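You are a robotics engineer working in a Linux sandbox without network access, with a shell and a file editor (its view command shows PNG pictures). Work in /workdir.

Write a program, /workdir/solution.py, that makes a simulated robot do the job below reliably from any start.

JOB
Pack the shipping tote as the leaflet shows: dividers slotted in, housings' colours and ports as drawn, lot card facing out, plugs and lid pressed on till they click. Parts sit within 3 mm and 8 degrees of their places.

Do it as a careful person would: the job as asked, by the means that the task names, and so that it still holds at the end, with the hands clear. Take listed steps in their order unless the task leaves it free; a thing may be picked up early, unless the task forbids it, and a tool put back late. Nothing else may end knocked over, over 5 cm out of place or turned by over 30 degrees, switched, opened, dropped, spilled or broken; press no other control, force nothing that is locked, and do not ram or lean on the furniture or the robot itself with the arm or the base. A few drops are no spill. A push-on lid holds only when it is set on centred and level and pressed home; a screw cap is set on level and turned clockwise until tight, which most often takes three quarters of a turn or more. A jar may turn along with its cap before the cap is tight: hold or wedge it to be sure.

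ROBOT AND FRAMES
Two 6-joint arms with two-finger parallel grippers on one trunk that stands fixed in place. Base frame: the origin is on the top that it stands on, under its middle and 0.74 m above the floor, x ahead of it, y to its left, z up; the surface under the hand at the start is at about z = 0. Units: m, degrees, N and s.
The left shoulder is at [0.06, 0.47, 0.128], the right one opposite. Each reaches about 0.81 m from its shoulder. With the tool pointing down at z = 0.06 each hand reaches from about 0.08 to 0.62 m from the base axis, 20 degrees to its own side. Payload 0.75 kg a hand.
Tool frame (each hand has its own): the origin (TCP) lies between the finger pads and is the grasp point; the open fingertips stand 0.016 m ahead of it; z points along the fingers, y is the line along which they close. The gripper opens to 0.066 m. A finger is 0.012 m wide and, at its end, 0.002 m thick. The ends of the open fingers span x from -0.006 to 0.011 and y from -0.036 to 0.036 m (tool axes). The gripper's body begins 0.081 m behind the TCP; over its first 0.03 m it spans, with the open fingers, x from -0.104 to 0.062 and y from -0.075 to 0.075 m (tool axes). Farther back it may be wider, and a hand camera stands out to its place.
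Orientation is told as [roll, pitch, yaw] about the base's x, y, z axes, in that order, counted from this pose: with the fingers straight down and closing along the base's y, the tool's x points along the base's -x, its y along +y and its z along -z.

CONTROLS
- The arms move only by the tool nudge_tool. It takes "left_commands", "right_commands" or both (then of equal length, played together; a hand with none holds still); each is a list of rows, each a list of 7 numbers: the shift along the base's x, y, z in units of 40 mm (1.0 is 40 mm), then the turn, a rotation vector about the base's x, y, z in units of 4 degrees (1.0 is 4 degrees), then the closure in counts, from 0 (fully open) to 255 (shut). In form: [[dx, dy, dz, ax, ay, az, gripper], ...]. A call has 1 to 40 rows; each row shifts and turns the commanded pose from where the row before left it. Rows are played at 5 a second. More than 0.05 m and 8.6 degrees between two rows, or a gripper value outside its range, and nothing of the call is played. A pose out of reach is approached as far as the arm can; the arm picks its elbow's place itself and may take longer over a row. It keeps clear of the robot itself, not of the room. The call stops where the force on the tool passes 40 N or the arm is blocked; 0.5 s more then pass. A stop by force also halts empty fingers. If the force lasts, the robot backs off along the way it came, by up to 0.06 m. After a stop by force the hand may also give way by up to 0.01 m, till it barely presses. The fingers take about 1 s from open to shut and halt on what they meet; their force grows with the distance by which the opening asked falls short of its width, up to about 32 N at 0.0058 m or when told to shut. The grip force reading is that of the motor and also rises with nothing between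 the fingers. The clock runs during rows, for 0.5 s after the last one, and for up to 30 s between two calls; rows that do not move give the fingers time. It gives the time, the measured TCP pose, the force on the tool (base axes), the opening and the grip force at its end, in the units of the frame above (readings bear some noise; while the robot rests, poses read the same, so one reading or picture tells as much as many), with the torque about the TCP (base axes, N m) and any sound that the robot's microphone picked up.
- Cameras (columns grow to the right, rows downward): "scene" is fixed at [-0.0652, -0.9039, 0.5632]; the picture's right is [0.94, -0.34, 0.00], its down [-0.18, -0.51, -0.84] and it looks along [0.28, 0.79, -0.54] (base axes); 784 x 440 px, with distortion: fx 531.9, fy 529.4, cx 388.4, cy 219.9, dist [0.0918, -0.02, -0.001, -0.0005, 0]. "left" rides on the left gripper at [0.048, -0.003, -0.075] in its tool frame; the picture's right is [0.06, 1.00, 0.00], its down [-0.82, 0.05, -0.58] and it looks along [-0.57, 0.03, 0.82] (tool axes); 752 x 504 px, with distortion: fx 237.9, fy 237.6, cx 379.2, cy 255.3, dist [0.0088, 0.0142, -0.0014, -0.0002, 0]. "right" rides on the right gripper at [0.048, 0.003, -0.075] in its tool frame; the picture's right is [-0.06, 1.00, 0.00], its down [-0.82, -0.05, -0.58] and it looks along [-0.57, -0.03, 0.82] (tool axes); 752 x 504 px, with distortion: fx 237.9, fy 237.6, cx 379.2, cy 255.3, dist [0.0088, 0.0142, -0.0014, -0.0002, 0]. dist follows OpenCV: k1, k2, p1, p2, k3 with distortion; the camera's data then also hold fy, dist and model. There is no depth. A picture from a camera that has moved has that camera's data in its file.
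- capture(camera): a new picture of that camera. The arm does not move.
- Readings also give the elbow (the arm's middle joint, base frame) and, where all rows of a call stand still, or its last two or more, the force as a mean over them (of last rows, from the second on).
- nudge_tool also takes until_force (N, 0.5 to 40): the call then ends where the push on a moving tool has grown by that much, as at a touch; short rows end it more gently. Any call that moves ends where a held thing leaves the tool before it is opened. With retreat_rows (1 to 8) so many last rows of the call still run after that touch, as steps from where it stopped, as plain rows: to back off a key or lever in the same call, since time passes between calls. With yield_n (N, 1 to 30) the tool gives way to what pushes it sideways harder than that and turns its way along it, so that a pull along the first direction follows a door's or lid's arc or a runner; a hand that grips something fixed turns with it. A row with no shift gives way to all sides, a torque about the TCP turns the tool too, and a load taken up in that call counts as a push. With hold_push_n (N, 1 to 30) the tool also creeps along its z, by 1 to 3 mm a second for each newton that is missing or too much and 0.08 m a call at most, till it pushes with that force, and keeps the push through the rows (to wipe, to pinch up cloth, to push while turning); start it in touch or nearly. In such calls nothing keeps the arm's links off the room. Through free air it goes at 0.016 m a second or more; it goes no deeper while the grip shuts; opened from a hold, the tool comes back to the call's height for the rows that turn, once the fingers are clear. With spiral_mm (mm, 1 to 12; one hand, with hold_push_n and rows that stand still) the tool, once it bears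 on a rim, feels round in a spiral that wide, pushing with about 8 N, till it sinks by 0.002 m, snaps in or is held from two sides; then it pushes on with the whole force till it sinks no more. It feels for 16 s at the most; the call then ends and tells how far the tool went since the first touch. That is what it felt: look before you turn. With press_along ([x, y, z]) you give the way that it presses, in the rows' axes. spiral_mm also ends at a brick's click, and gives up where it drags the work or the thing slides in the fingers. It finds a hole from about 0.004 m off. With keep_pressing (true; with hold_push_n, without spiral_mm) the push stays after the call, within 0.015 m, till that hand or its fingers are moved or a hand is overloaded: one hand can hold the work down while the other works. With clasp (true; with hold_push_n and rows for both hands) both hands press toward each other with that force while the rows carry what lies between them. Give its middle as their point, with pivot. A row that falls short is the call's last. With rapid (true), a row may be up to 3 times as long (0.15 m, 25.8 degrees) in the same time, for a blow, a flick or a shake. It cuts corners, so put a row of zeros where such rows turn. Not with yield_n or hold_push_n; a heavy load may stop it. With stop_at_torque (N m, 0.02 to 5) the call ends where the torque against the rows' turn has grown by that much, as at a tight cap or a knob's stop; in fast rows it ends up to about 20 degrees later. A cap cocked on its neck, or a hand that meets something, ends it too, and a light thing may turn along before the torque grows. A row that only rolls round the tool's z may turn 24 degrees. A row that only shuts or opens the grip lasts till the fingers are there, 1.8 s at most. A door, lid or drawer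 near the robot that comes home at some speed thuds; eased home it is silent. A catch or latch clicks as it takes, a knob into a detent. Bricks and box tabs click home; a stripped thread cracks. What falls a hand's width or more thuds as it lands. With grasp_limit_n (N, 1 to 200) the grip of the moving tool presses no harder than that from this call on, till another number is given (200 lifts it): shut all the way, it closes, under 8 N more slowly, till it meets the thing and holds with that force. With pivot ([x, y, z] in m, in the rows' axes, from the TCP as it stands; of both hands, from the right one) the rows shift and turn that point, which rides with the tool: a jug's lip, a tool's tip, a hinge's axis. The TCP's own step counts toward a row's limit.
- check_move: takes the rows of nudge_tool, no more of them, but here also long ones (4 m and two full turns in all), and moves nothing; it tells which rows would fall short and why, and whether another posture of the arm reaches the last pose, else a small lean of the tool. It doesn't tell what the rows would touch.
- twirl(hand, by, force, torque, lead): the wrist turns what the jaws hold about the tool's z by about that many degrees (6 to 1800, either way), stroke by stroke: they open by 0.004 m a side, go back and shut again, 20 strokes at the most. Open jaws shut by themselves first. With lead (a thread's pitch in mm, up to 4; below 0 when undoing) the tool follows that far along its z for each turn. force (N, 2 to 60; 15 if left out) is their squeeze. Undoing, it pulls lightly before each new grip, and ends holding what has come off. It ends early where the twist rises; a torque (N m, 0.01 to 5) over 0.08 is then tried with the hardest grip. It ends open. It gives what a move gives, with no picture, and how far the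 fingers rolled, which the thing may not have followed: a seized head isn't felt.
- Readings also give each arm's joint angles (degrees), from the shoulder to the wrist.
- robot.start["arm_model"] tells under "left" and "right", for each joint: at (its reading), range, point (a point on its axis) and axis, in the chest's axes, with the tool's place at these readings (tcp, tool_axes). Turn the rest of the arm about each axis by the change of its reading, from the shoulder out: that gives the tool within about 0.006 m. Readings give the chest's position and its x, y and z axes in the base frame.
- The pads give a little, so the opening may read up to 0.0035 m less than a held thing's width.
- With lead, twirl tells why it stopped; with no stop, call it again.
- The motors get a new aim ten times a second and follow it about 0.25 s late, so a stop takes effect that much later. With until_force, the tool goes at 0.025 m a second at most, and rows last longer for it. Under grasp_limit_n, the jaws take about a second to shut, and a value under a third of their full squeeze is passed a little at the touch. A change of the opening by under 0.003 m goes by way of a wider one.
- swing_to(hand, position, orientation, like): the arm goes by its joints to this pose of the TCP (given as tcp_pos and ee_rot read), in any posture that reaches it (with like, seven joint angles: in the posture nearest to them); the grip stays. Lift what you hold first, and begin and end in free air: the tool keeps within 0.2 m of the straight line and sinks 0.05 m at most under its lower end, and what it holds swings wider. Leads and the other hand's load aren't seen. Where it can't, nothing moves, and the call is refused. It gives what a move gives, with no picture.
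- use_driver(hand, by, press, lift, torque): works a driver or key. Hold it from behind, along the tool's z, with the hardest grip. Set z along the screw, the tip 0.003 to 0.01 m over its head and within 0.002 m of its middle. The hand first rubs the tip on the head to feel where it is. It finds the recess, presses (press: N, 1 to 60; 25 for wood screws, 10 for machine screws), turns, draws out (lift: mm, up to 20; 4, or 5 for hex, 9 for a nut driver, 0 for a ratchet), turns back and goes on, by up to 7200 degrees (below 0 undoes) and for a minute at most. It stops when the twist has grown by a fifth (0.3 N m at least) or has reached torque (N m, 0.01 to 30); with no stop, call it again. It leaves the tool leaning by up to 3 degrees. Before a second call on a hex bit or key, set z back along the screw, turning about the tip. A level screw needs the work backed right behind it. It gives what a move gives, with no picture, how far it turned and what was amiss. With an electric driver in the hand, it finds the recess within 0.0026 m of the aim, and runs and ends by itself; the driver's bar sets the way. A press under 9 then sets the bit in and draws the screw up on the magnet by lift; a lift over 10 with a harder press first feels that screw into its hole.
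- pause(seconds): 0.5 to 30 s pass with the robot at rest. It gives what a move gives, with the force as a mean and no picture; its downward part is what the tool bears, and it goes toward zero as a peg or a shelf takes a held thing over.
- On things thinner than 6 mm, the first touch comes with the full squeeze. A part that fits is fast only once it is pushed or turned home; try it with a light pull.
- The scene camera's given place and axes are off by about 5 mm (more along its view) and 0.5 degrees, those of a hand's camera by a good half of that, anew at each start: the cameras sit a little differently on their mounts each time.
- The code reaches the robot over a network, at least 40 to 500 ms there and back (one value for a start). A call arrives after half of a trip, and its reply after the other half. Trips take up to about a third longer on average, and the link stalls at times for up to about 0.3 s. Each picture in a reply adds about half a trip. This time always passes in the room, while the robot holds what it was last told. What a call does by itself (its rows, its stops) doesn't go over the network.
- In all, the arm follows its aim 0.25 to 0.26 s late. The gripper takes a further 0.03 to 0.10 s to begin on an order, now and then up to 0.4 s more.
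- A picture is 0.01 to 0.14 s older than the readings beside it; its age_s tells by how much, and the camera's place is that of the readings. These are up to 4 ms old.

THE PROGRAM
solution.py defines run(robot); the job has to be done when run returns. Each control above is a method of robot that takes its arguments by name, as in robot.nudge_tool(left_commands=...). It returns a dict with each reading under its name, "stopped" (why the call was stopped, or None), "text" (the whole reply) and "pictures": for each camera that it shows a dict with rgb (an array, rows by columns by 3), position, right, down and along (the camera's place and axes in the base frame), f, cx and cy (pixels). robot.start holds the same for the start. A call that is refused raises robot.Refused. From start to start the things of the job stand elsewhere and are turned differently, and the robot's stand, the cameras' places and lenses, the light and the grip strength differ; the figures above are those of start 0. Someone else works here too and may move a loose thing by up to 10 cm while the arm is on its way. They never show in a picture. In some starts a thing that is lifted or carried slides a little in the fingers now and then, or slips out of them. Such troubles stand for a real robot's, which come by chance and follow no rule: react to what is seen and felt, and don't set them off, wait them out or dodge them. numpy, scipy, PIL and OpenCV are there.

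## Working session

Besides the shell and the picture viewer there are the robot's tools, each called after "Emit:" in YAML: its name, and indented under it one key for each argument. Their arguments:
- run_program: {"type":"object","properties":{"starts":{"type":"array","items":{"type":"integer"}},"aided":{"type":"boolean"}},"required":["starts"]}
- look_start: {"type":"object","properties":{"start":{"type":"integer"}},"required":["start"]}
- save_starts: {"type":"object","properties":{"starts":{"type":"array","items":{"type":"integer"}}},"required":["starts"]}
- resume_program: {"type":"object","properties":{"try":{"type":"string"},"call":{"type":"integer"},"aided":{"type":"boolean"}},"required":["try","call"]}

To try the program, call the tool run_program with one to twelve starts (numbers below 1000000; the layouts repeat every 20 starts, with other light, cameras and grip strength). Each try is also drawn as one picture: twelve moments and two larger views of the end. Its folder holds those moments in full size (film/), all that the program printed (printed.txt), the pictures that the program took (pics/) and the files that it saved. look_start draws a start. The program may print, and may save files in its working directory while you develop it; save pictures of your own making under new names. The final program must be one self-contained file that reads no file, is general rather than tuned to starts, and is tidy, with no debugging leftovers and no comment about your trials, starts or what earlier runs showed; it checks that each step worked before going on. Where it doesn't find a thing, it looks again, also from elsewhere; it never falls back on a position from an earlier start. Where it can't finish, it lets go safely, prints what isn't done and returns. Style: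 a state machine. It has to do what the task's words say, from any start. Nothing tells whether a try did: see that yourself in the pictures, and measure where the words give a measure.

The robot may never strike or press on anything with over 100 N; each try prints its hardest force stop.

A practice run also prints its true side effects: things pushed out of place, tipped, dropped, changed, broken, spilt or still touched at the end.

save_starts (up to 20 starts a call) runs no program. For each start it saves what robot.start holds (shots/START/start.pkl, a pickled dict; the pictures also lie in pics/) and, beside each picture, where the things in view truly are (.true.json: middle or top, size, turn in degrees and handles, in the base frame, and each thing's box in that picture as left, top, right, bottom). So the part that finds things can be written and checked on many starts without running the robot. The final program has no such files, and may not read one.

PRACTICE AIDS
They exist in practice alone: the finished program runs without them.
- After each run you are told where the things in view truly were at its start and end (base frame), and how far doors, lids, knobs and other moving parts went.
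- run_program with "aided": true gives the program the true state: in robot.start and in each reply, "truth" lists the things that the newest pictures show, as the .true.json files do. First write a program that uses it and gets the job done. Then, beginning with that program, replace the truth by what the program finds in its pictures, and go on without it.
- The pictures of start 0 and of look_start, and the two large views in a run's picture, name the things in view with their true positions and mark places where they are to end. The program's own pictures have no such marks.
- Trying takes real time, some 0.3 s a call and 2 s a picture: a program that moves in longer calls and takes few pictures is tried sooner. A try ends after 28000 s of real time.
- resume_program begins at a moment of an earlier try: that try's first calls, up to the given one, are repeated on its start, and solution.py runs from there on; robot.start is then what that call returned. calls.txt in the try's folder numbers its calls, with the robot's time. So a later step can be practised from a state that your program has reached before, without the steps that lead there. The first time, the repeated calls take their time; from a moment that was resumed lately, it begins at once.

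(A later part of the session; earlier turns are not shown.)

```bash
cd /workdir && cat > dev/mo.py <<'E'
# mo RUN OUT COLS SCALE pic...
import sys
from PIL import Image,ImageDraw
run,out,cols,sc=sys.argv[1],sys.argv[2],int(sys.argv[3]),float(sys.argv[4])
files=[f'/workdir/runs/{run}/pics/{x}.png' for x in sys.argv[5:]]
ims=[Image.open(f).convert('RGB') for f in files]; w,h=int(752*sc),int(504*sc)
m=Image.new('RGB',(w*cols,h*((len(ims)+cols-1)//cols)))
for i,(im,f) in enumerate(zip(ims,files)):
    im=im.resize((w,h),Image.LANCZOS).point(lambda v:int(255*(v/255)**.75)); ImageDraw.Draw(im).text((3,3),f.split('/')[-1],fill='yellow'); m.paste(im,(i%cols*w,i//cols*h))
m.save('/workdir/v/'+out)
E
python3 dev/mo.py 043_start87 a87.png 4 0.5 617_right 627_right 630_left 640_left 649_left 661_left 664_left 692_left
sed -n 215,351p src/20_shapes.py
python3 - <<'E'
import json,glob,os
F=sorted(glob.glob('/workdir/runs/043_start89/pics/*.png'))
for f in F:
    n=int(os.path.basename(f)[:3])
    if 483<=n<=625:
        d=json.load(open(f[:-3]+'json')); print(os.path.basename(f),[round(x,2) for x in d['position']],[round(x,1) for x in d['along']],end=' | ')
E
```

```text
def patch(x, y, z):
    """A grid of points over ranges given in millimetres."""
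    return np.array(list(product(*(np.unique(np.linspace(*r, 5)) for r in (x, y, z))))) * MM


def plate(name, size, mark, tops, sides, depth=7, colour=WHITE, twins=2):
    """It is held at some places of its top edge, the first by choice, or across its height."""
    long, thick, high = size
    body = Block((-long / 2, long / 2), (-thick / 2, thick / 2), (0, high))
    grips = [Grip(shift(x * MM, 0, (high - 6) * MM), thick * MM, depth * MM, 2 * (abs(x) > tops[0]))
             for x in tops]
    grips += [Grip(shift(x * MM, 0, high / 2 * MM) @ turn_x(90 * DEG), high * MM,
                   (thick / 2 - 1) * MM, abs(x) / 40) for side in sides for x in (side, -side)]
    return Shape(name, colour, body, body.edges(colour), [body], grips, twins,
                 (np.eye(4), turn_x(90 * DEG)), mark)


def notches(places, z):
    dark = np.vstack([patch((x - 1, x + 1), (-1.5, -1.5), z) for x in places])
    return Mark(np.array([0, -1.0, 0]), dark, dark * (1, 1, -1) + 0.032 * UP)


def housing(name, colour):
    body = Block((-30, 30), (-14, 14), (0, 22))
    port = circle(PORT[0] / MM, 22, 4.4, lighter=-1, painted=True)
    grips = [Grip(standing(0, 0, 90 * DEG, 11 * MM), 60 * MM, 2 * MM, 2)]
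    for x in (0, -18, 18):
        at = shift(x * MM, 0, 11 * MM)
        grips += [Grip(at, 28 * MM, -4 * MM, 4 * bool(x)),
                  Grip(at @ turn_x(90 * DEG), 22 * MM, -5 * MM, 4 * bool(x))]
    mark = Mark(UP, patch((-15, -11), (-2, 2), (22, 22)), patch((8, 15), (-3, 3), (22, 22)))
    return Shape(name, colour, body, np.concatenate([body.edges(colour), port]), [body], grips, 1,
                 (np.eye(4), turn_x(90 * DEG), turn_y(90 * DEG)), mark, axle=(1, 0, 0))


def plug():
    solids = [Drum(4, (0, 6)), Drum(7.5, (6, 8.5)), Drum(6.75, (8.5, 21))]
    outline = {"inner": RED, "not_outer": RED}
    edges = [circle(0, 21, 6.75, inner=RED, painted=True), circle(0, 8.2, 7.5, **outline),
             circle(0, 6.2, 7.5, -UP, **outline), circle(0, 0.2, 3.9, -UP, **outline),
             solids[0].flanks(RED), solids[2].flanks(RED)]
    nips = [Grip(shift(z=19 * MM), 13.5 * MM, 1.5 * MM), Grip(shift(z=3 * MM), 8 * MM, 1.5 * MM),
            Grip(shift(z=10.5 * MM) @ turn_x(90 * DEG), 21 * MM, -MM)]
    return Shape("plug", RED, Block((-6, 6), (-6, 6), (4, 21)), np.concatenate(edges), solids,
                 [Grip(shift(z=15.5 * MM), 13.5 * MM, 4 * MM)], 12,
                 (np.eye(4), turn_y(93 * DEG), turn_y(np.pi)), axle=(0, 1, 0), nips=nips)


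def lid():
    body = Block((-116, 116), (-68, 68), (7, 10))
    handle, skirt = Block((-35, 35), (-9, 9), (10, 27)), Block((-111, 111), (-63, 63), (0, 7))
    return Shape("lid", BLUE, body, body.edges(BLUE), [body, handle, skirt],
                 [Grip(shift(z=20 * MM), 18 * MM, 5 * MM)], 2, axle=(1, 0, 0))


def tote():
    body = Block((-116, 116), (-68, 68), (0, 50))
    holder = Block((-36, 36), (-85.8, -68), (0, 20))
    walls = [Block((112 * s, 116 * s), (-68, 68), (0, 50)) for s in (1, -1)]
    walls += [Block((-116, 116), (64 * s, 68 * s), (0, 50)) for s in (1, -1)]
    holder_edges = holder.edges(YELLOW)
    top_rim = (holder_edges["at"][:, 1] < -0.07) & (holder_edges["at"][:, 2] > 0.0195)
    edges = [body.edges(NEUTRAL), holder_edges[top_rim],
             Block((-112.4, 112.4), (-64.35, 64.35), (9, 50)).mouth(),
             Block((-30.9, 30.9), (-82.1, -78.3), (2, 20)).mouth()]
    foam = Block((-112, 112), (-64, 64), (0, 9))
    return Shape("tote", NEUTRAL, body, np.concatenate(edges), walls + [holder, foam])


def obstacle(name, body, colour=ANY):
    return Shape(name, colour, body, body.edges(colour), [body])


PORT = np.array([-13, 0, 22]) * MM
TOTE, PLUG, LID = tote(), plug(), lid()
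LONG_DIVIDER = plate("long divider", (222, 3, 32), notches((-38, 38), (19, 29)),
                     (0, -60, 60), (24, 55, 80))
SHORT_DIVIDER = plate("short divider", (126, 3, 32), notches([0], (3, 13)), (19, -19), (15, 45))
GREEN_BAND = Mark(np.array([0, -1.0, 0]), patch((-24, 24), (-1, -1), (27, 39)),
                  patch((-24, 24), (-1, -1), (0, 16)), GREEN)
CARD = plate("lot card", (60, 2, 40), GREEN_BAND, (0, -17, 17), [18], 3.5, WHITE | GREEN, 1)
PURPLE_HOUSING = housing("purple housing", PURPLE)
ORANGE_HOUSING = housing("orange housing", ORANGE)
PARTS = (LONG_DIVIDER, SHORT_DIVIDER, CARD, PURPLE_HOUSING, ORANGE_HOUSING, PLUG, LID)
GUIDES = [obstacle("guide", Block((x - 4, x + 4), (y - 4, y + 4), (9, 41)))
          for x, y in [*product((-38, 38), (-63, 63)), (-111, 0), (111, 0)]]
LEAFLET = obstacle("leaflet", Block((0, 2), (-210, 210), (0, 300)), WHITE)
LEAFLET_LEAN = turn_y(30 * DEG)
WALL = obstacle("wall behind the leaflet", Block((210, 500), (-1000, 1000), (0, 1000)))

FINGERTIP = np.array([3.2, 0, 16]) * MM


def finger_edges(opening):
    """The straight parts of the fingers' outlines, in tool axes."""
    parts = []
    for s in (1, -1):
        for start, end, side in (((8, 0, 16), (-0.5, 0, 16), (0, -s, 0)),
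                                 ((-2.7, 0.4, 11), (-24.2, 6.47, -48), (0, -s, 0)),
                                 ((9.5, 3.2, 13), (15.34, 15.94, -16), (1, 0, 0))):
            ends = (np.array([start, end]) * MM + (0, opening / 2, 0)) * (1, s, 1)
            parts.append(line(*ends, -UP, side, inner=DARK, lighter=-1, painted=True))
    return np.concatenate(parts)


def finger_hulls(opening):
    """Convex sets of points that enclose the fingers, in tool axes."""
    wedge = list(product((-1.5, 9), (0, 2), [16])) + list(product((-28, 23), (5, 33), [-55]))
    knuckle = [(x, y, z) for y in (4, 26) for x, z in
               ((30, -44), (31, -60), (20, -75), (0, -90), (-30, -90), (-30, -55))]
    return [(np.array(hull) * MM + (0, opening / 2, 0)) * (1, s, 1)
            for hull in (wedge, knuckle) for s in (1, -1)]


def finger_points(opening):
    """Points on the fingers' skin, in tool axes."""
    back = np.r_[0:20:4, 20:40:5, 40:75:10]
    rim = [np.c_[x, y, 16 - back] for x in (-2.5 - 0.35 * back, 4 - 0.08 * back, 9 + 0.2 * back)
           for y in (0.1 * back, np.minimum(2 + 0.44 * back, 26))]
    return np.vstack([(np.vstack(rim) * MM + (0, opening / 2, 0)) * (1, s, 1) for s in (1, -1)])


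def finger_solids(opening):
    """Steps that enclose both fingers, in tool axes."""
    half = opening / 2 / MM
    return [Block((-3 - 0.35 * back, 9 + 0.2 * back), (-wide, wide), (16 - back, 16 - front))
            for front, back in ((0, 10), (10, 22), (22, 40), (40, 97))
            for wide in [half + min(2 + 0.44 * back, 26)]]


HAND_SOLIDS = [Block((-44, 24), (-75, 75), (-111, -81)), Block((24, 62), (-15, 15), (-98, -70)),
               Block((-125, -44), (-24, 24), (-158, -95)),
               Block((-48, 28), (-32, 32), (-225, -111))]
HAND_POINTS = np.vstack([solid.skeleton(0.03) for solid in HAND_SOLIDS])

483_right.png [0.28, 0.02, 0.15] [0.5, 0.5, -0.7] | 485_right.png [0.42, -0.14, 0.13] [0.7, 0.6, -0.4] | 487_right.png [0.42, -0.15, 0.09] [0.7, 0.6, -0.4] | 493_right.png [0.24, 0.07, 0.15] [0.1, 0.9, -0.4] | 496_right.png [0.25, 0.06, 0.1] [0.2, 0.9, -0.4] | 505_right.png [0.25, 0.06, 0.13] [0.1, 0.9, -0.5] | 507_right.png [0.62, -0.26, 0.17] [-0.1, -0.1, -1.0] | 509_right.png [0.62, -0.28, 0.13] [-0.1, -0.1, -1.0] | 522_left.png [0.19, 0.04, 0.34] [0.7, 0.1, -0.7] | 525_right.png [0.54, -0.35, 0.21] [0.5, 0.5, -0.6] | 528_left.png [0.27, 0.05, 0.24] [0.5, 0.1, -0.9] | 530_left.png [0.21, -0.04, 0.22] [0.5, 0.6, -0.6] | 532_left.png [0.21, 0.14, 0.23] [0.5, -0.6, -0.6] | 534_left.png [0.14, 0.05, 0.2] [0.9, 0.0, -0.5] | 536_left.png [0.21, 0.05, 0.24] [0.7, 0.1, -0.7] | 539_left.png [0.29, -0.04, 0.23] [0.0, 0.7, -0.7] | 541_left.png [0.28, 0.13, 0.24] [0.0, -0.6, -0.8] | 544_right.png [0.53, -0.26, 0.23] [0.7, -0.1, -0.7] | 550_left.png [0.19, 0.04, 0.34] [0.7, 0.1, -0.8] | 557_left.png [0.19, 0.05, 0.34] [0.7, 0.1, -0.8] | 560_right.png [0.56, -0.31, 0.21] [0.5, 0.5, -0.6] | 562_right.png [0.5, -0.22, 0.21] [0.9, -0.1, -0.5] | 564_right.png [0.51, -0.22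, 0.23] [0.8, -0.1, -0.6] | 566_right.png [0.53, -0.26, 0.25] [0.7, -0.1, -0.7] | 568_right.png [0.42, -0.13, 0.26] [0.6, -0.1, -0.8] | 570_right.png [0.39, -0.09, 0.24] [0.7, -0.1, -0.7] | 572_right.png [0.56, -0.31, 0.23] [0.5, 0.6, -0.6] | 574_right.png [0.5, -0.21, 0.21] [0.9, -0.1, -0.5] | 576_right.png [0.54, -0.36, 0.23] [0.6, 0.6, -0.6] | 578_right.png [0.52, -0.2, 0.22] [0.6, -0.5, -0.6] | 580_right.png [0.47, -0.26, 0.21] [0.9, -0.1, -0.5] | 583_right.png [0.54, -0.26, 0.24] [0.7, -0.1, -0.7] | 585_right.png [0.05, -0.23, 0.27] [0.6, -0.1, -0.8] | 587_right.png [0.23, -0.35, 0.26] [0.6, -0.1, -0.8] | 589_right.png [0.41, -0.37, 0.25] [0.5, -0.1, -0.8] | 591_right.png [0.31, -0.13, 0.26] [0.6, -0.1, -0.8] | 594_left.png [0.11, 0.05, 0.25] [0.6, 0.1, -0.8] | 596_left.png [0.37, 0.08, 0.25] [0.6, 0.1, -0.8] | 598_left.png [0.2, 0.33, 0.27] [0.6, 0.1, -0.8] | 600_left.png [0.43, 0.38, 0.25] [0.5, 0.1, -0.8] | 602_right.png [0.31, -0.37, 0.25] [0.5, -0.1, -0.8] | 604_left.png [0.22, 0.28, 0.26] [0.6, 0.1, -0.8] | 607_right.png [0.5, -0.22, 0.19] [0.9, -0.1, -0.5] | 609_right.png [0.48, -0.26, 0.2] [0.9, -0.1, -0.5] | 611_right.png [0.33, -0.13, 0.2] [0.9, -0.1, -0.5] | 613_right.png [0.34, -0.09, 0.19] [0.9, -0.1, -0.5] | 616_right.png [0.02, -0.64, 0.21] [0.9, -0.1, -0.5] | 618_right.png [0.56, -0.31, 0.21] [0.5, 0.5, -0.6] | 620_right.png [0.5, -0.22, 0.21] [0.9, -0.1, -0.5] | 622_right.png [0.53, -0.36, 0.23] [0.6, 0.6, -0.6] | 624_right.png [0.52, -0.2, 0.22] [0.6, -0.5, -0.6] | 
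```

View /workdir/v/a87.png

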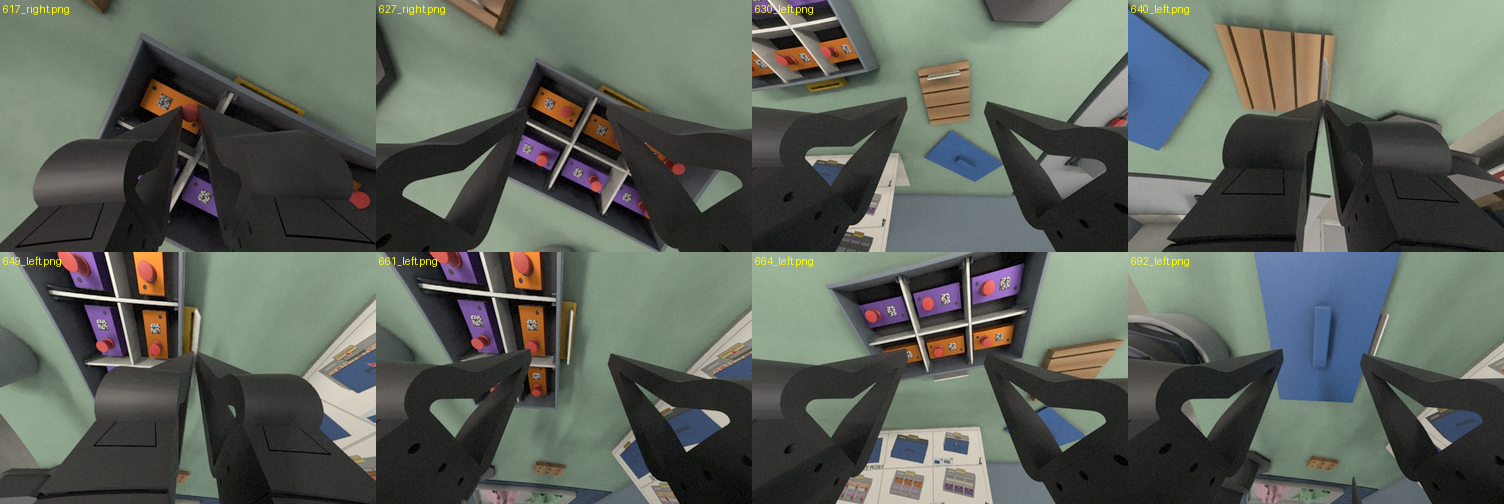

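```bash
cd /workdir && python3 dev/mo.py 043_start89 a89.png 3 0.66 507_right 509_right 525_right 544_right 560_right 566_right; L=$(ls runs/043_start85/pics | grep png | tail -26 | sed 's/.png//' | head -16 | tr '\n' ' '); echo $L; python3 dev/mo.py 043_start85 a85.png 4 0.5 $L; sed -n 445,482p runs/043_start89/calls.txt | tr '\n' ';'
```

```text
572_right 574_right 585_right 587_right 590_right 595_right 597_right 611_right 614_left 616_left 621_left 624_right 626_right 628_right 629_left 631_right
445 635.7 s capture;446 638.0 s nudge_tool;447 638.1 s capture;448 639.7 s nudge_tool;449 641.1 s nudge_tool;450 642.5 s nudge_tool;451 644.5 s nudge_tool;452 645.7 s nudge_tool;453 647.7 s nudge_tool;454 649.5 s nudge_tool;455 651.0 s nudge_tool;456 651.1 s capture;457 659.3 s nudge_tool;458 659.4 s capture;459 661.1 s nudge_tool;460 661.1 s capture;461 662.4 s nudge_tool;462 663.6 s nudge_tool;463 665.2 s nudge_tool;464 666.5 s nudge_tool;465 667.7 s nudge_tool;466 668.9 s nudge_tool;467 670.3 s nudge_tool;468 672.1 s nudge_tool;469 673.0 s nudge_tool;470 677.0 s nudge_tool;471 680.4 s nudge_tool;472 680.5 s capture;473 684.0 s nudge_tool;474 686.9 s nudge_tool;475 686.9 s capture;476 689.9 s nudge_tool;477 693.1 s nudge_tool;478 693.1 s capture;479 695.9 s nudge_tool;480 696.0 s capture;481 699.9 s nudge_tool;482 700.0 s capture;
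```

View /workdir/v/a89.png

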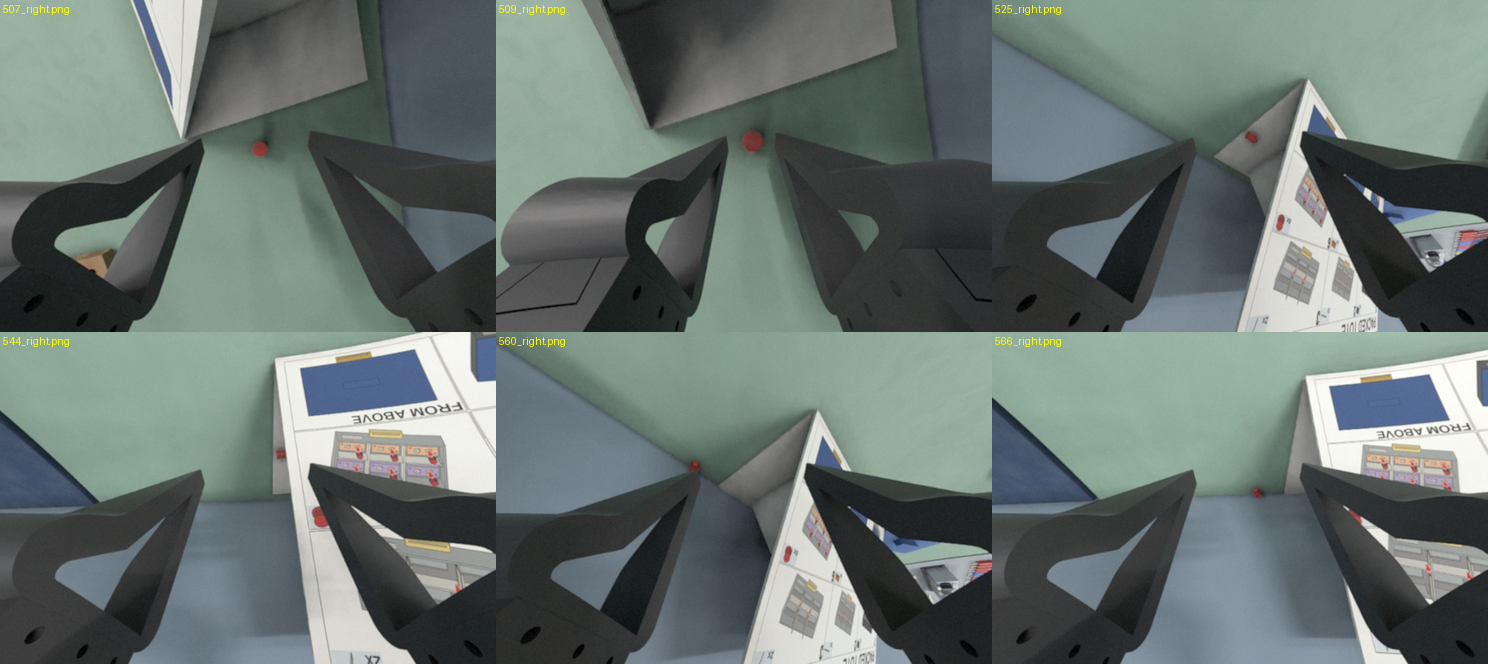

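View /workdir/v/a85.png

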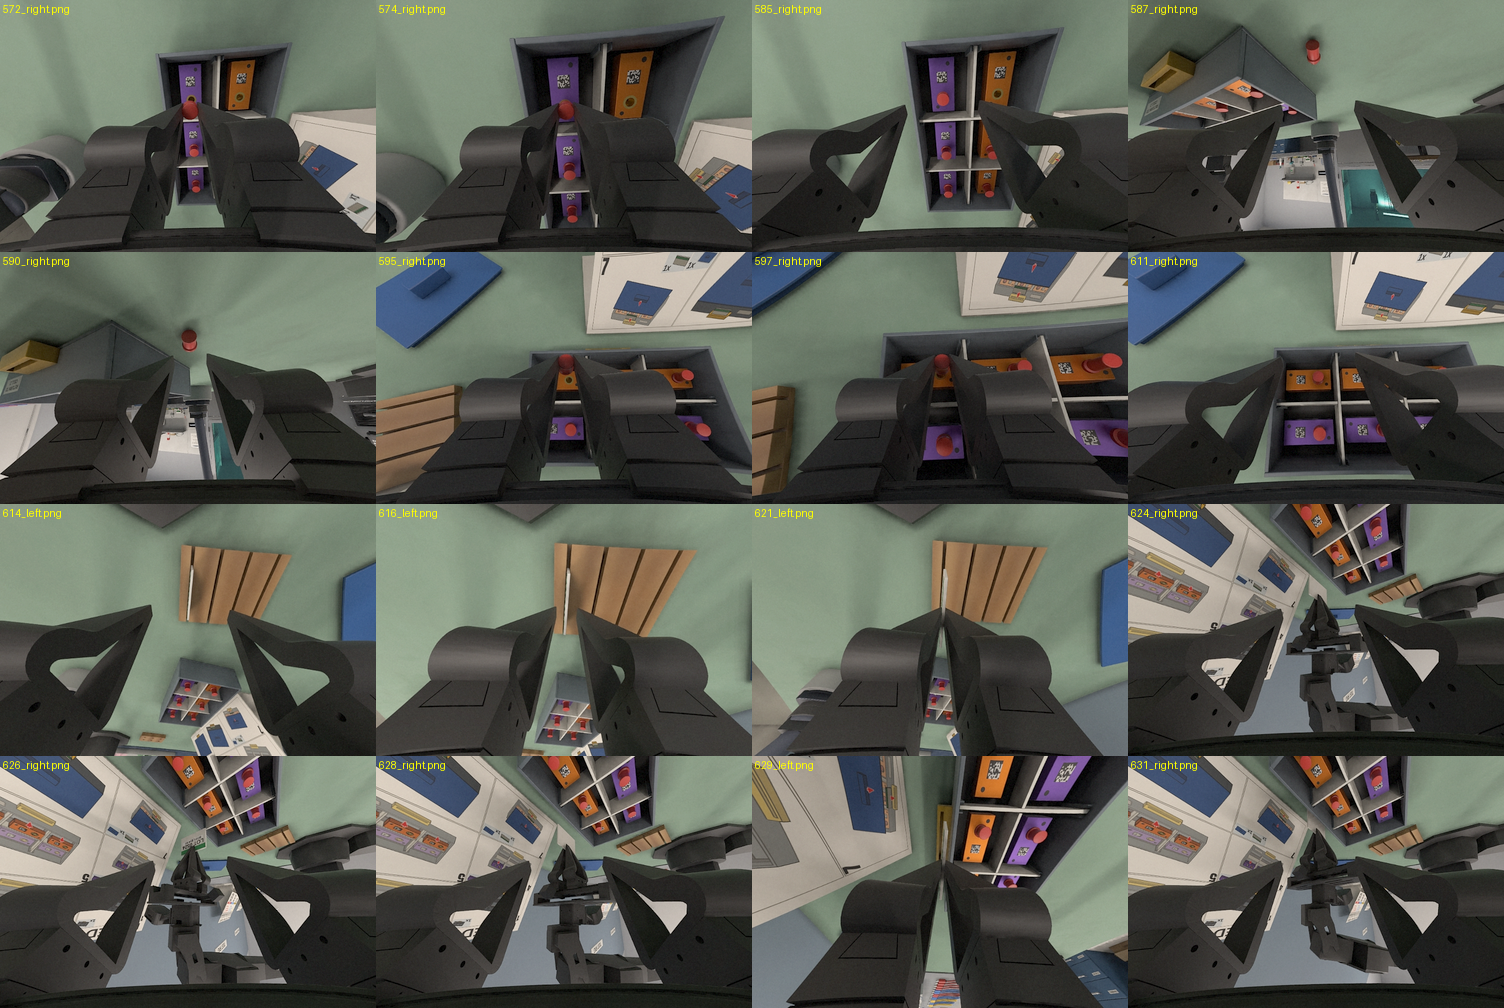

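```bash
cd /workdir && cat src/50_arm.py; cat dev/wrap.py | head -120; cat dev/x4.py | head -40; cat build.py ed.py
```

```text
# ---------------------------------------------------------------------- arms

SHOULDERS = {"left": np.array([0.06, 0.47, 0.128]), "right": np.array([0.06, -0.47, 0.128])}
WIDEST = 0.066


class Trouble(Exception):
    """A move or a check went wrong, so the step has to be taken up anew."""


@dataclass(eq=False)
class Load(Thing):
    """A part in the hand: its pose in tool axes, that pose's covariance and the opening.

    It has balked if it would not go into its place as it is held.
    """
    doubt: np.ndarray = None
    width: float = 0.0
    balked: bool = False


def camera_pose(picture):
    return frame(np.c_[picture["right"], picture["down"], picture["along"]], picture["position"])


class Arm:
    """Moves one arm by its joints and makes up for their friction.

    A joint stays put until its command is PLAY ahead of it; its slack, from -1 to 1,
    tells how much of that play is taken up, and on which side.
    """
    LOW = np.array([-170, -100, 26, -150, 8, -172]) * DEG
    HIGH = np.array([170, 68, 172, 150, 123, 172]) * DEG
    PLAY = np.array([0.15, 0.72, 0.27, 0.13, 0.15, 0.12]) * DEG
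    STIFFNESS = np.array([43, 265, 227, 78, 37, 10])
    SAG = np.array([0, 0, 0.3, 0, 0, 0]) * DEG
    FRICTION = 1.7

    def __init__(self, robot, name, calibration):
        self.robot, self.name, self.calibration = robot, name, calibration
        self.shoulder = SHOULDERS[name]
        self.clicks = 0
        self.mishaps = []
        self._read(robot.start)
        self.aim = self.q - self.SAG
        self.asked_opening = WIDEST
        picture = robot.start["pictures"][name]
        self.given_mount = inverse(forward(self.shoulder, self.q)) @ camera_pose(picture)
        self.mount = self.given_mount
        self.held = None

    def _read(self, reply):
        angles = Rotation.from_euler("xyz", reply[f"{self.name}_ee_rot"], degrees=True)
        pose = frame(angles.as_matrix(), reply[f"{self.name}_tcp_pos"]) @ DOWNWARD
        self.q = backward(self.shoulder, pose)
        self.opening = reply[f"{self.name}_width"]
        self.squeeze = reply[f"{self.name}_grip_force"]
        self.force = np.array(reply[f"{self.name}_wrist_force"])
        self.clicks += any(sound in reply.get("text", "") for sound in ("click", "snap"))

    @property
    def tool(self):
        return self.calibration.tool(self.name, self.q)

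    @property
    def solids(self):
        tool = self.tool
        return [(tool, solid) for solid in HAND_SOLIDS + finger_solids(self.opening)]

    @property
    def slack(self):
        return np.clip((self.aim + self.SAG - self.q) / self.PLAY, -1, 1)

    @property
    def lost_load(self):
        return bool(self.held) and (self.opening < 0.45 * self.held.width or self.squeeze < 2)

    @property
    def moment(self):
        """How hard the tool pushes down, as a torque at the shoulder."""
        return self.force[2] * length(self.tool[:2, 3] - self.shoulder[:2])

    @property
    def touches(self):
        return self.moment > self.FRICTION

    @property
    def jammed(self):
        return self.force[2] > 10

    @property
    def burdened(self):
        return self.moment < -1.3 * self.FRICTION

    def posture(self, pose):
        return self.calibration.posture(self.name, pose)

    def nearest(self, pose, margin=0.0):
        """The posture for a pose, with the tool leaning where the arm is too short for it."""
        axis = unit(np.cross(pose[:3, 2], pose[:3, 3] - self.shoulder))
        for angle in np.arange(40) * DEG:
            q = self.posture(turned_about(pose, pose[:3, 3], axis * angle))
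            if q[2] > self.LOW[2] + margin:
                break
        return np.clip(q, self.LOW, self.HIGH)

    def mishaps_near(self, q):
        return sum(abs(q - posture).max() < 10 * DEG for posture in self.mishaps)

    def allows(self, q):
        return bool((q > self.LOW).all() and (q < self.HIGH).all()) and self.mishaps_near(q) < 2

    def _play(self, aims, **options):
        """Takes the command through these postures; tells why it stopped, if it did."""
        closure = float(np.clip(255 * (1 - self.asked_opening / WIDEST), 0, 255))
        rows = []
        for aim in aims:
            step = difference(forward(self.shoulder, aim), forward(self.shoulder, self.aim))
            count = int(max(length(step[:3]) / 0.049, length(step[3:]) / (8.5 * DEG))) + 1
            rows += [np.r_[step[:3] / 0.04 / count, step[3:] / (4 * DEG) / count,
                           closure].tolist()] * count
            self.aim = aim
        for first in range(0, len(rows), 40):
            commands = {f"{self.name}_commands": rows[first:first + 40]}
            try:
                reply = self.robot.nudge_tool(**commands, **options)
            except self.robot.Refused as refusal:
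                self.aim = self.q - self.SAG
                raise Trouble(f"the {self.name} arm refused a move: {refusal}") from refusal
            self._read(reply)
            stopped = reply["stopped"] or "out of reach" in reply["text"] and "it fell short"
            if stopped:
                self.aim = self.q - self.SAG
            if self.lost_load:
                raise Trouble(f"the {self.held.shape.name} slipped out of the fingers")
            if stopped:
                return stopped
        return None

    def _paced(self, postures, speed):
        """A posture for each row along a way, slower at its ends."""
        way = np.vstack([self.q] + [np.linspace(a, b, 5)[1:]
                                    for a, b in zip([self.q] + postures, postures)])
        poses = [forward(self.shoulder, q) for q in way]
        steps = np.array([difference(b, a) for a, b in zip(poses, poses[1:])])
        rows = np.maximum(length(steps[:, :3]) * 5 / speed, length(steps[:, 3:]) / (7.5 * DEG))
        done = np.r_[0, np.cumsum(rows + 1e-9)]
        shares = np.cumsum([0.4] + [1] * int(done[-1] + 0.2) + [0.4])
        return np.array([np.interp(shares / shares[-1] * done[-1], done, joint)
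                         for joint in way.T]).T

    def follow(self, postures, speed=0.2, relaxed=False):
        """Moves freely through postures, given as the joints are to read."""
        slack = np.where(relaxed, 0, self.slack)
        start, last, aims = self.q, self.q, []
        for q in self._paced(list(postures), speed):
            slack = np.clip(slack + (q - last) / (0.04 * DEG), -1, 1)
            aims.append(q - self.SAG + slack * self.PLAY)
            last = q
        stopped = self._play(aims + aims[-1:])
        if stopped:
            self.mishaps.append(last)
            raise Trouble(f"the {self.name} arm was stopped: {stopped}")
        stuck = (self.q - start) * slack < 0.04 * DEG
        self.aim = self.q - self.SAG + np.where(stuck, self.slack, slack) * self.PLAY

    def line(self, start, goal):
        """Postures along the straight way between two poses."""
        step = difference(goal, start)
        shares = np.linspace(0, 1, int(length(step[:3]) / 0.02) + 2)[1:]
        return [self.nearest(shift(*step[:3] * s) @ turned_about(start, start[:3, 3], step[3:] * s))
                for s in shares]

    def move(self, goal, speed=0.1):
        self.follow(self.line(self.tool, goal), speed)

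    def miss(self, goal, point):
        """How far a point of the tool has yet to go, and the tool to turn."""
        return difference(goal @ shift(*point), self.tool @ shift(*point))

    def _nudged(self, goal, point, height):
        """A posture that brings a point of the tool to its goal, if need be by a slight lean.

        The heavy joints move in jerks, so they stay as they are while the wrist can
        make up for them and the point is within that height of its goal.
        """
        miss = self.miss(goal, point)
        wrist = self.miss(goal, (0, 0, -HAND))
        out = unit(self.tool[:2, 3] - self.shoulder[:2])
        stretch = abs(wrist[:2] @ out) > 3 * MM
        swing = abs(wrist[:2] @ (-out[1], out[0])) > 3 * MM
        free = np.array([swing, stretch or abs(miss[2]) > height, stretch, True, True, True])
        weights = np.array([1, 1, free[1], 0.01, 0.01, 0.2])
        rates = jacobian(self.shoulder, backward(self.shoulder, self.tool), point)[:, free]
        q = self.q.copy()
        step = 0.75 * np.linalg.lstsq(weights[:, None] * rates, weights * miss, rcond=None)[0]
        q[free] += step / max(abs(step).max() / (8 * DEG), 1)
        return np.clip(np.where(abs(q - self.q) > 0.035 * DEG, q, self.q), self.LOW, self.HIGH)

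    def settle(self, goal, point=(0, 0, 0), across=0.8 * MM, height=1.5 * MM, twist=DEG, tries=6):
        """Works a point of the tool to its goal, within these tolerances, or to a touch."""
        for _ in range(tries):
            miss = self.miss(goal, point)
            if length(miss[:3]) > 0.04:
                raise Trouble(f"the {self.name} hand is far from where it should be")
            if self.touches and miss[2] < 0:
                return
            if (length(miss[:2]) < across and abs(miss[2]) < height and abs(miss[5]) < twist
                    and length(miss[3:5]) < 1.5 * DEG):
                return
            self.follow([self._nudged(goal, point, height)], 0.025)

    def grip(self, opening):
        self.asked_opening = opening
        self._play([self.aim] * 2)

    def dipped(self, q, depth):
        """The posture that is so much lower by the shoulder joint alone."""
        return q - np.eye(6)[1] * depth / jacobian(self.shoulder, q)[2, 1]

    def undipped(self, goal, depth):
        """The pose from which a dip of this depth leads to a goal."""
        return self.calibration.tool(self.name, self.dipped(self.posture(goal), -depth))

    def dip(self, depth):
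        """Goes down a little by one joint, so that the others' friction has no say."""
        self.follow([self.dipped(self.q, depth)], 0.02, relaxed=np.arange(6) != 1)

    def touch_down(self, depth):
        """Dips by up to this depth, and stays in light touch with what it meets."""
        floor = self.tool[2, 3] - depth
        for _ in range(6):
            if not self.touches and self.tool[2, 3] > floor + 0.5 * MM:
                self.dip(min(self.tool[2, 3] - floor, 2 * MM))
        if self.touches:
            self.ease(self.force[2] - 2)

    def roll_to(self, angle):
        """Turns the last joint alone to a reading."""
        for _ in range(2):
            if abs(self.q[5] - angle) > 0.4 * DEG:
                self.follow([np.r_[self.q[:5], angle]])

    def push(self, newtons, point, depth):
        """Bears straight down with a point of the tool, on what may give way by a depth."""
        torques = -newtons * jacobian(self.shoulder, backward(self.shoulder, self.tool), point)[2]
        lead = torques / self.STIFFNESS + np.sign(torques) * self.PLAY * np.eye(6)[1]
        pushing = self.dipped(self.q, depth) - self.SAG + lead
        self._play([*np.linspace(self.aim, pushing, 7)[1:], pushing])
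        self._play(np.linspace(self.aim, self.q - self.SAG, 4)[1:])

    def bear(self, newtons, depth, **options):
        """Creeps down, for long enough to go so deep, until the tool pushes with this force."""
        rows = 6 + int(max(depth, 0) / 0.0024)
        self._play([self.aim] * rows, hold_push_n=newtons, press_along=[0, 0, -1], **options)
        self.aim = self.q - self.SAG

    def press(self, newtons, depth, **options):
        self.bear(newtons, depth, **options)
        self.ease(max(self.force[2] - 2, 0))

    def wipe(self, step, newtons):
        """Goes level by a step, in short rows, while it pushes down with this force."""
        goal = self.tool[:3, 3] + step
        for _ in range(2):
            rest, start = (goal - self.tool[:3, 3]) * (1, 1, 0), forward(self.shoulder, self.aim)
            shares = np.r_[0, 0, np.linspace(0, 1, int(length(rest) / 0.004) + 2)]
            self._play([backward(self.shoulder, shift(*rest * share) @ start) for share in shares],
                       hold_push_n=newtons, press_along=[0, 0, -1])

    def ease(self, newtons):
        """Takes back the lead of the command that a push has left."""
        rest = self.aim
        self.aim = rest - newtons * jacobian(self.shoulder, self.q)[2] / self.STIFFNESS
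        self._play([rest])

import pickle as _pk,time as _tm,sys as _sy,traceback as _tb,os as _os
np.set_printoptions(precision=1,suppress=True,linewidth=200)
U=np.array([1e3,1e3,1e3,57.3,57.3,57.3])
class Rec:
    def __init__(s,r):
        s.r=r;s.start=r.start;s.Refused=r.Refused;s.n=0;s.t=0;s.f=open('rec.pkl','wb');s.dump('start',{},r.start)
    def dump(s,m,k,r):
        r=dict(r);r['pictures']={c:{a:b for a,b in p.items() if a!='rgb'} for c,p in r.get('pictures',{}).items()};_pk.dump((m,k,r),s.f);s.f.flush()
    def __getattr__(s,m):
        def f(**k):
            if s.n>G.get('cap',1050): raise RuntimeError('cap')
            r=getattr(s.r,m)(**k);s.n+=1;s.t=r.get('time_s',s.t);s.dump(m,k,r)
            x=[l for l in r['text'].split('\n') if not l.startswith(('left_','right_','time_s','chest','left joints','right joints','stops so far'))]
            if x and m!='capture': log('   TEXT',x)
            return r
        return f
G={}
def log(*a): print('%3d'%G['r'].n,*a,file=G['f'],flush=True)
def hook(cls,name,after=None,before=None):
    f=getattr(cls,name)
    def g(s,*a,**k):
        if before: before(s,*a,**k)
        r=f(s,*a,**k)
        if after: after(s,r,*a,**k)
        return r
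    setattr(cls,name,g)
def _fit(s,r,e,g,*a,**k): G['fit']=(r,g);G['view']=s
hook(View,'fit',_fit)
def _learn(s,sl,m,d,f): G['inn']=(f,as_step(inverse(s.tote)@f.pose)*U)
hook(Calibration,'learn',None,_learn)
hook(Scene,'track_tote',lambda s,r,arm,*a,**k:log('  tote',arm.name,*(('%.2f %d'%(G['inn'][0].share,G['inn'][0].count),G['inn'][1]) if r else ('FAIL %.2f %d'%(G['fit'][0].share,G['fit'][0].count),))))
def desc(t): return '%s(%d,%d,%d y%d%s)'%(t.shape.name[:4],*(t.middle*1e3),heading(t.pose)/DEG,'' if t.upright else ' FALLEN')
def run(robot):
    rp=type(robot).__name__=='Replay';G['r']=robot if rp else Rec(robot);G['f']=robot.out if rp else open('log.txt','w');t=_tm.process_time()
    try: main(G['r'])
    except Exception as e:
        if rp: raise
        log(_tb.format_exc(limit=-3));print('CRASH',repr(e))
    log('cpu %.0f'%(_tm.process_time()-t))
_sm=slid_match
def slid_match(v,t,*a):
    r=_sm(v,t,*a);G['fit']=(r,t.pose);return r
def rel(s,arm):
    "held part relative to its place, tote axes"
    p=G['p']
    if not arm.held or not p.leg.final: return ''
    t=nearest_alike(p.place.shape,p.target,p.leg.target);d=difference(arm.tool@arm.held.pose,t);R=p.scene.tote[:3,:3].T
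    return np.r_[R@d[:3],R@d[3:]]*U
def _play(s,r,aims,**k):
    if _sy._getframe(2).f_code.co_name=='push': k='push'
    x=rel(None,s)
    if len(x) and length(x[:2])<15: log('    at',x,'F',s.force,'w%.1f'%(s.opening*1e3),k or '')
hook(Arm,'_play',_play)
def _fl(tag):
    def f(s,r,*a,**k):
        fit,g=G['fit'];log('  ',tag,*[x.name for x in a if isinstance(x,Arm)][-1:],'%.2f %d'%(fit.share,fit.count),as_step(inverse(g)@fit.pose)*U,'' if r else 'FAIL')
    return f
hook(Handler,'measure',_fl('measure'));hook(Handler,'measure_held',_fl('held'));hook(Handler,'measure_packed',_fl('packed'));hook(Packer,'verify',lambda s,r,pl,*a:log('CHECK',r,len(pl)));hook(Packer,'sits',lambda s,r,pl,v:r or log('   notsits',pl.shape.name,pl.pose[:2,3]*1e3));hook(Handler,'seat',lambda s,r,*a,**k:log('  SEAT',r,k))
hook(Surveyor,'examine',lambda s,r,sh,spot,*a:log('EXAMINE',spot*1e3,r and desc(s.scene.loose[-1])))
hook(Scene,'remember',lambda s,r,t:G['p'].prepared and log('   remember',desc(t),'unsure'*bool(t.unsure)))
hook(Arm,'grip',lambda s,r,o:o==0 and log('   grip %.1f'%(s.opening*1e3)))
def _ch(p,r):
    l=p.leg
    if r is State.DRAG: log('NOTE drag',(l.target-l.source)[:2,3]*1e3)
    if r is State.CHOOSE: log('NOTE noplan')
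    if r is State.PICK: log('CHOOSE t=%d'%G['r'].t,desc(p.part),p.place.pose[:2,3]*1e3,l.arm.name,'cost %.1f'%l.cost,'lean %d'%(np.arccos(-(l.target@l.grasp)[2,2]*.999999)/DEG+.5),'' if l.final else 'RELAY','PASS' if l.taker else '')
hook(Packer,'carry',lambda p,r:log('NOTE carry',r.name,p.leg.arm.name[0],'%.1f'%p.leg.cost))
hook(Packer,'choose',_ch)
hook(Packer,'prepare',lambda p,r:log(*map(desc,p.scene.loose+p.scene.wood+[p.scene.leaflet])))
_bm=best_match
def best_match(v,t,*a):
    r=_bm(v,t,*a);G['fit']=(r,t.pose);return r
import builtins as _b
def print(*a,**k):
    if k: _b.print(*a,**k)
    else:
        log('PRINT',*a)
        if not a[0].split()[0].endswith(':') and type(G['r']).__name__!='Replay': _b.print(a[0][:70])
def main(robot):
    p=G['p']=Packer(robot);p.run()
hook(Handler,'observe',lambda s,r,*a:r or log('NOTE unobserved'))
hook(Handler,'read_card',lambda s,r,*a:log('NOTE read'))
"""python3 build.py [dev-file ...]  -> solution.py (plain if no dev file is given) and dev/core.py"""
import glob,sys
s='\n\n\n'.join(open(f).read().strip('\n') for f in sorted(glob.glob('/workdir/src/*.py')))+'\n'
open('/workdir/dev/core.py','w').write(s)
if sys.argv[1:]!=['-']:
    open('/workdir/solution.py','w').write(s+''.join('\n\n'+open(f).read() for f in sys.argv[1:]))
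import glob
def path(p): return glob.glob('/workdir/src/'+p+'*')[0] if not p.startswith('/') else p
def sub(p,*prs):
    p=path(p);s=open(p).read()
    for a,b in zip(prs[::2],prs[1::2]):
        assert s.count(a)==1,(p,a,s.count(a));s=s.replace(a,b)
    open(p,'w').write(s)
def cut(p,a,b,new):
    "replace from a up to (not including) b"
    p=path(p);s=open(p).read();assert s.count(a)==1,(a,s.count(a));i=s.index(a);j=s.index(b,i+len(a)) if b else len(s)
    open(p,'w').write(s[:i]+new+s[j:])
```

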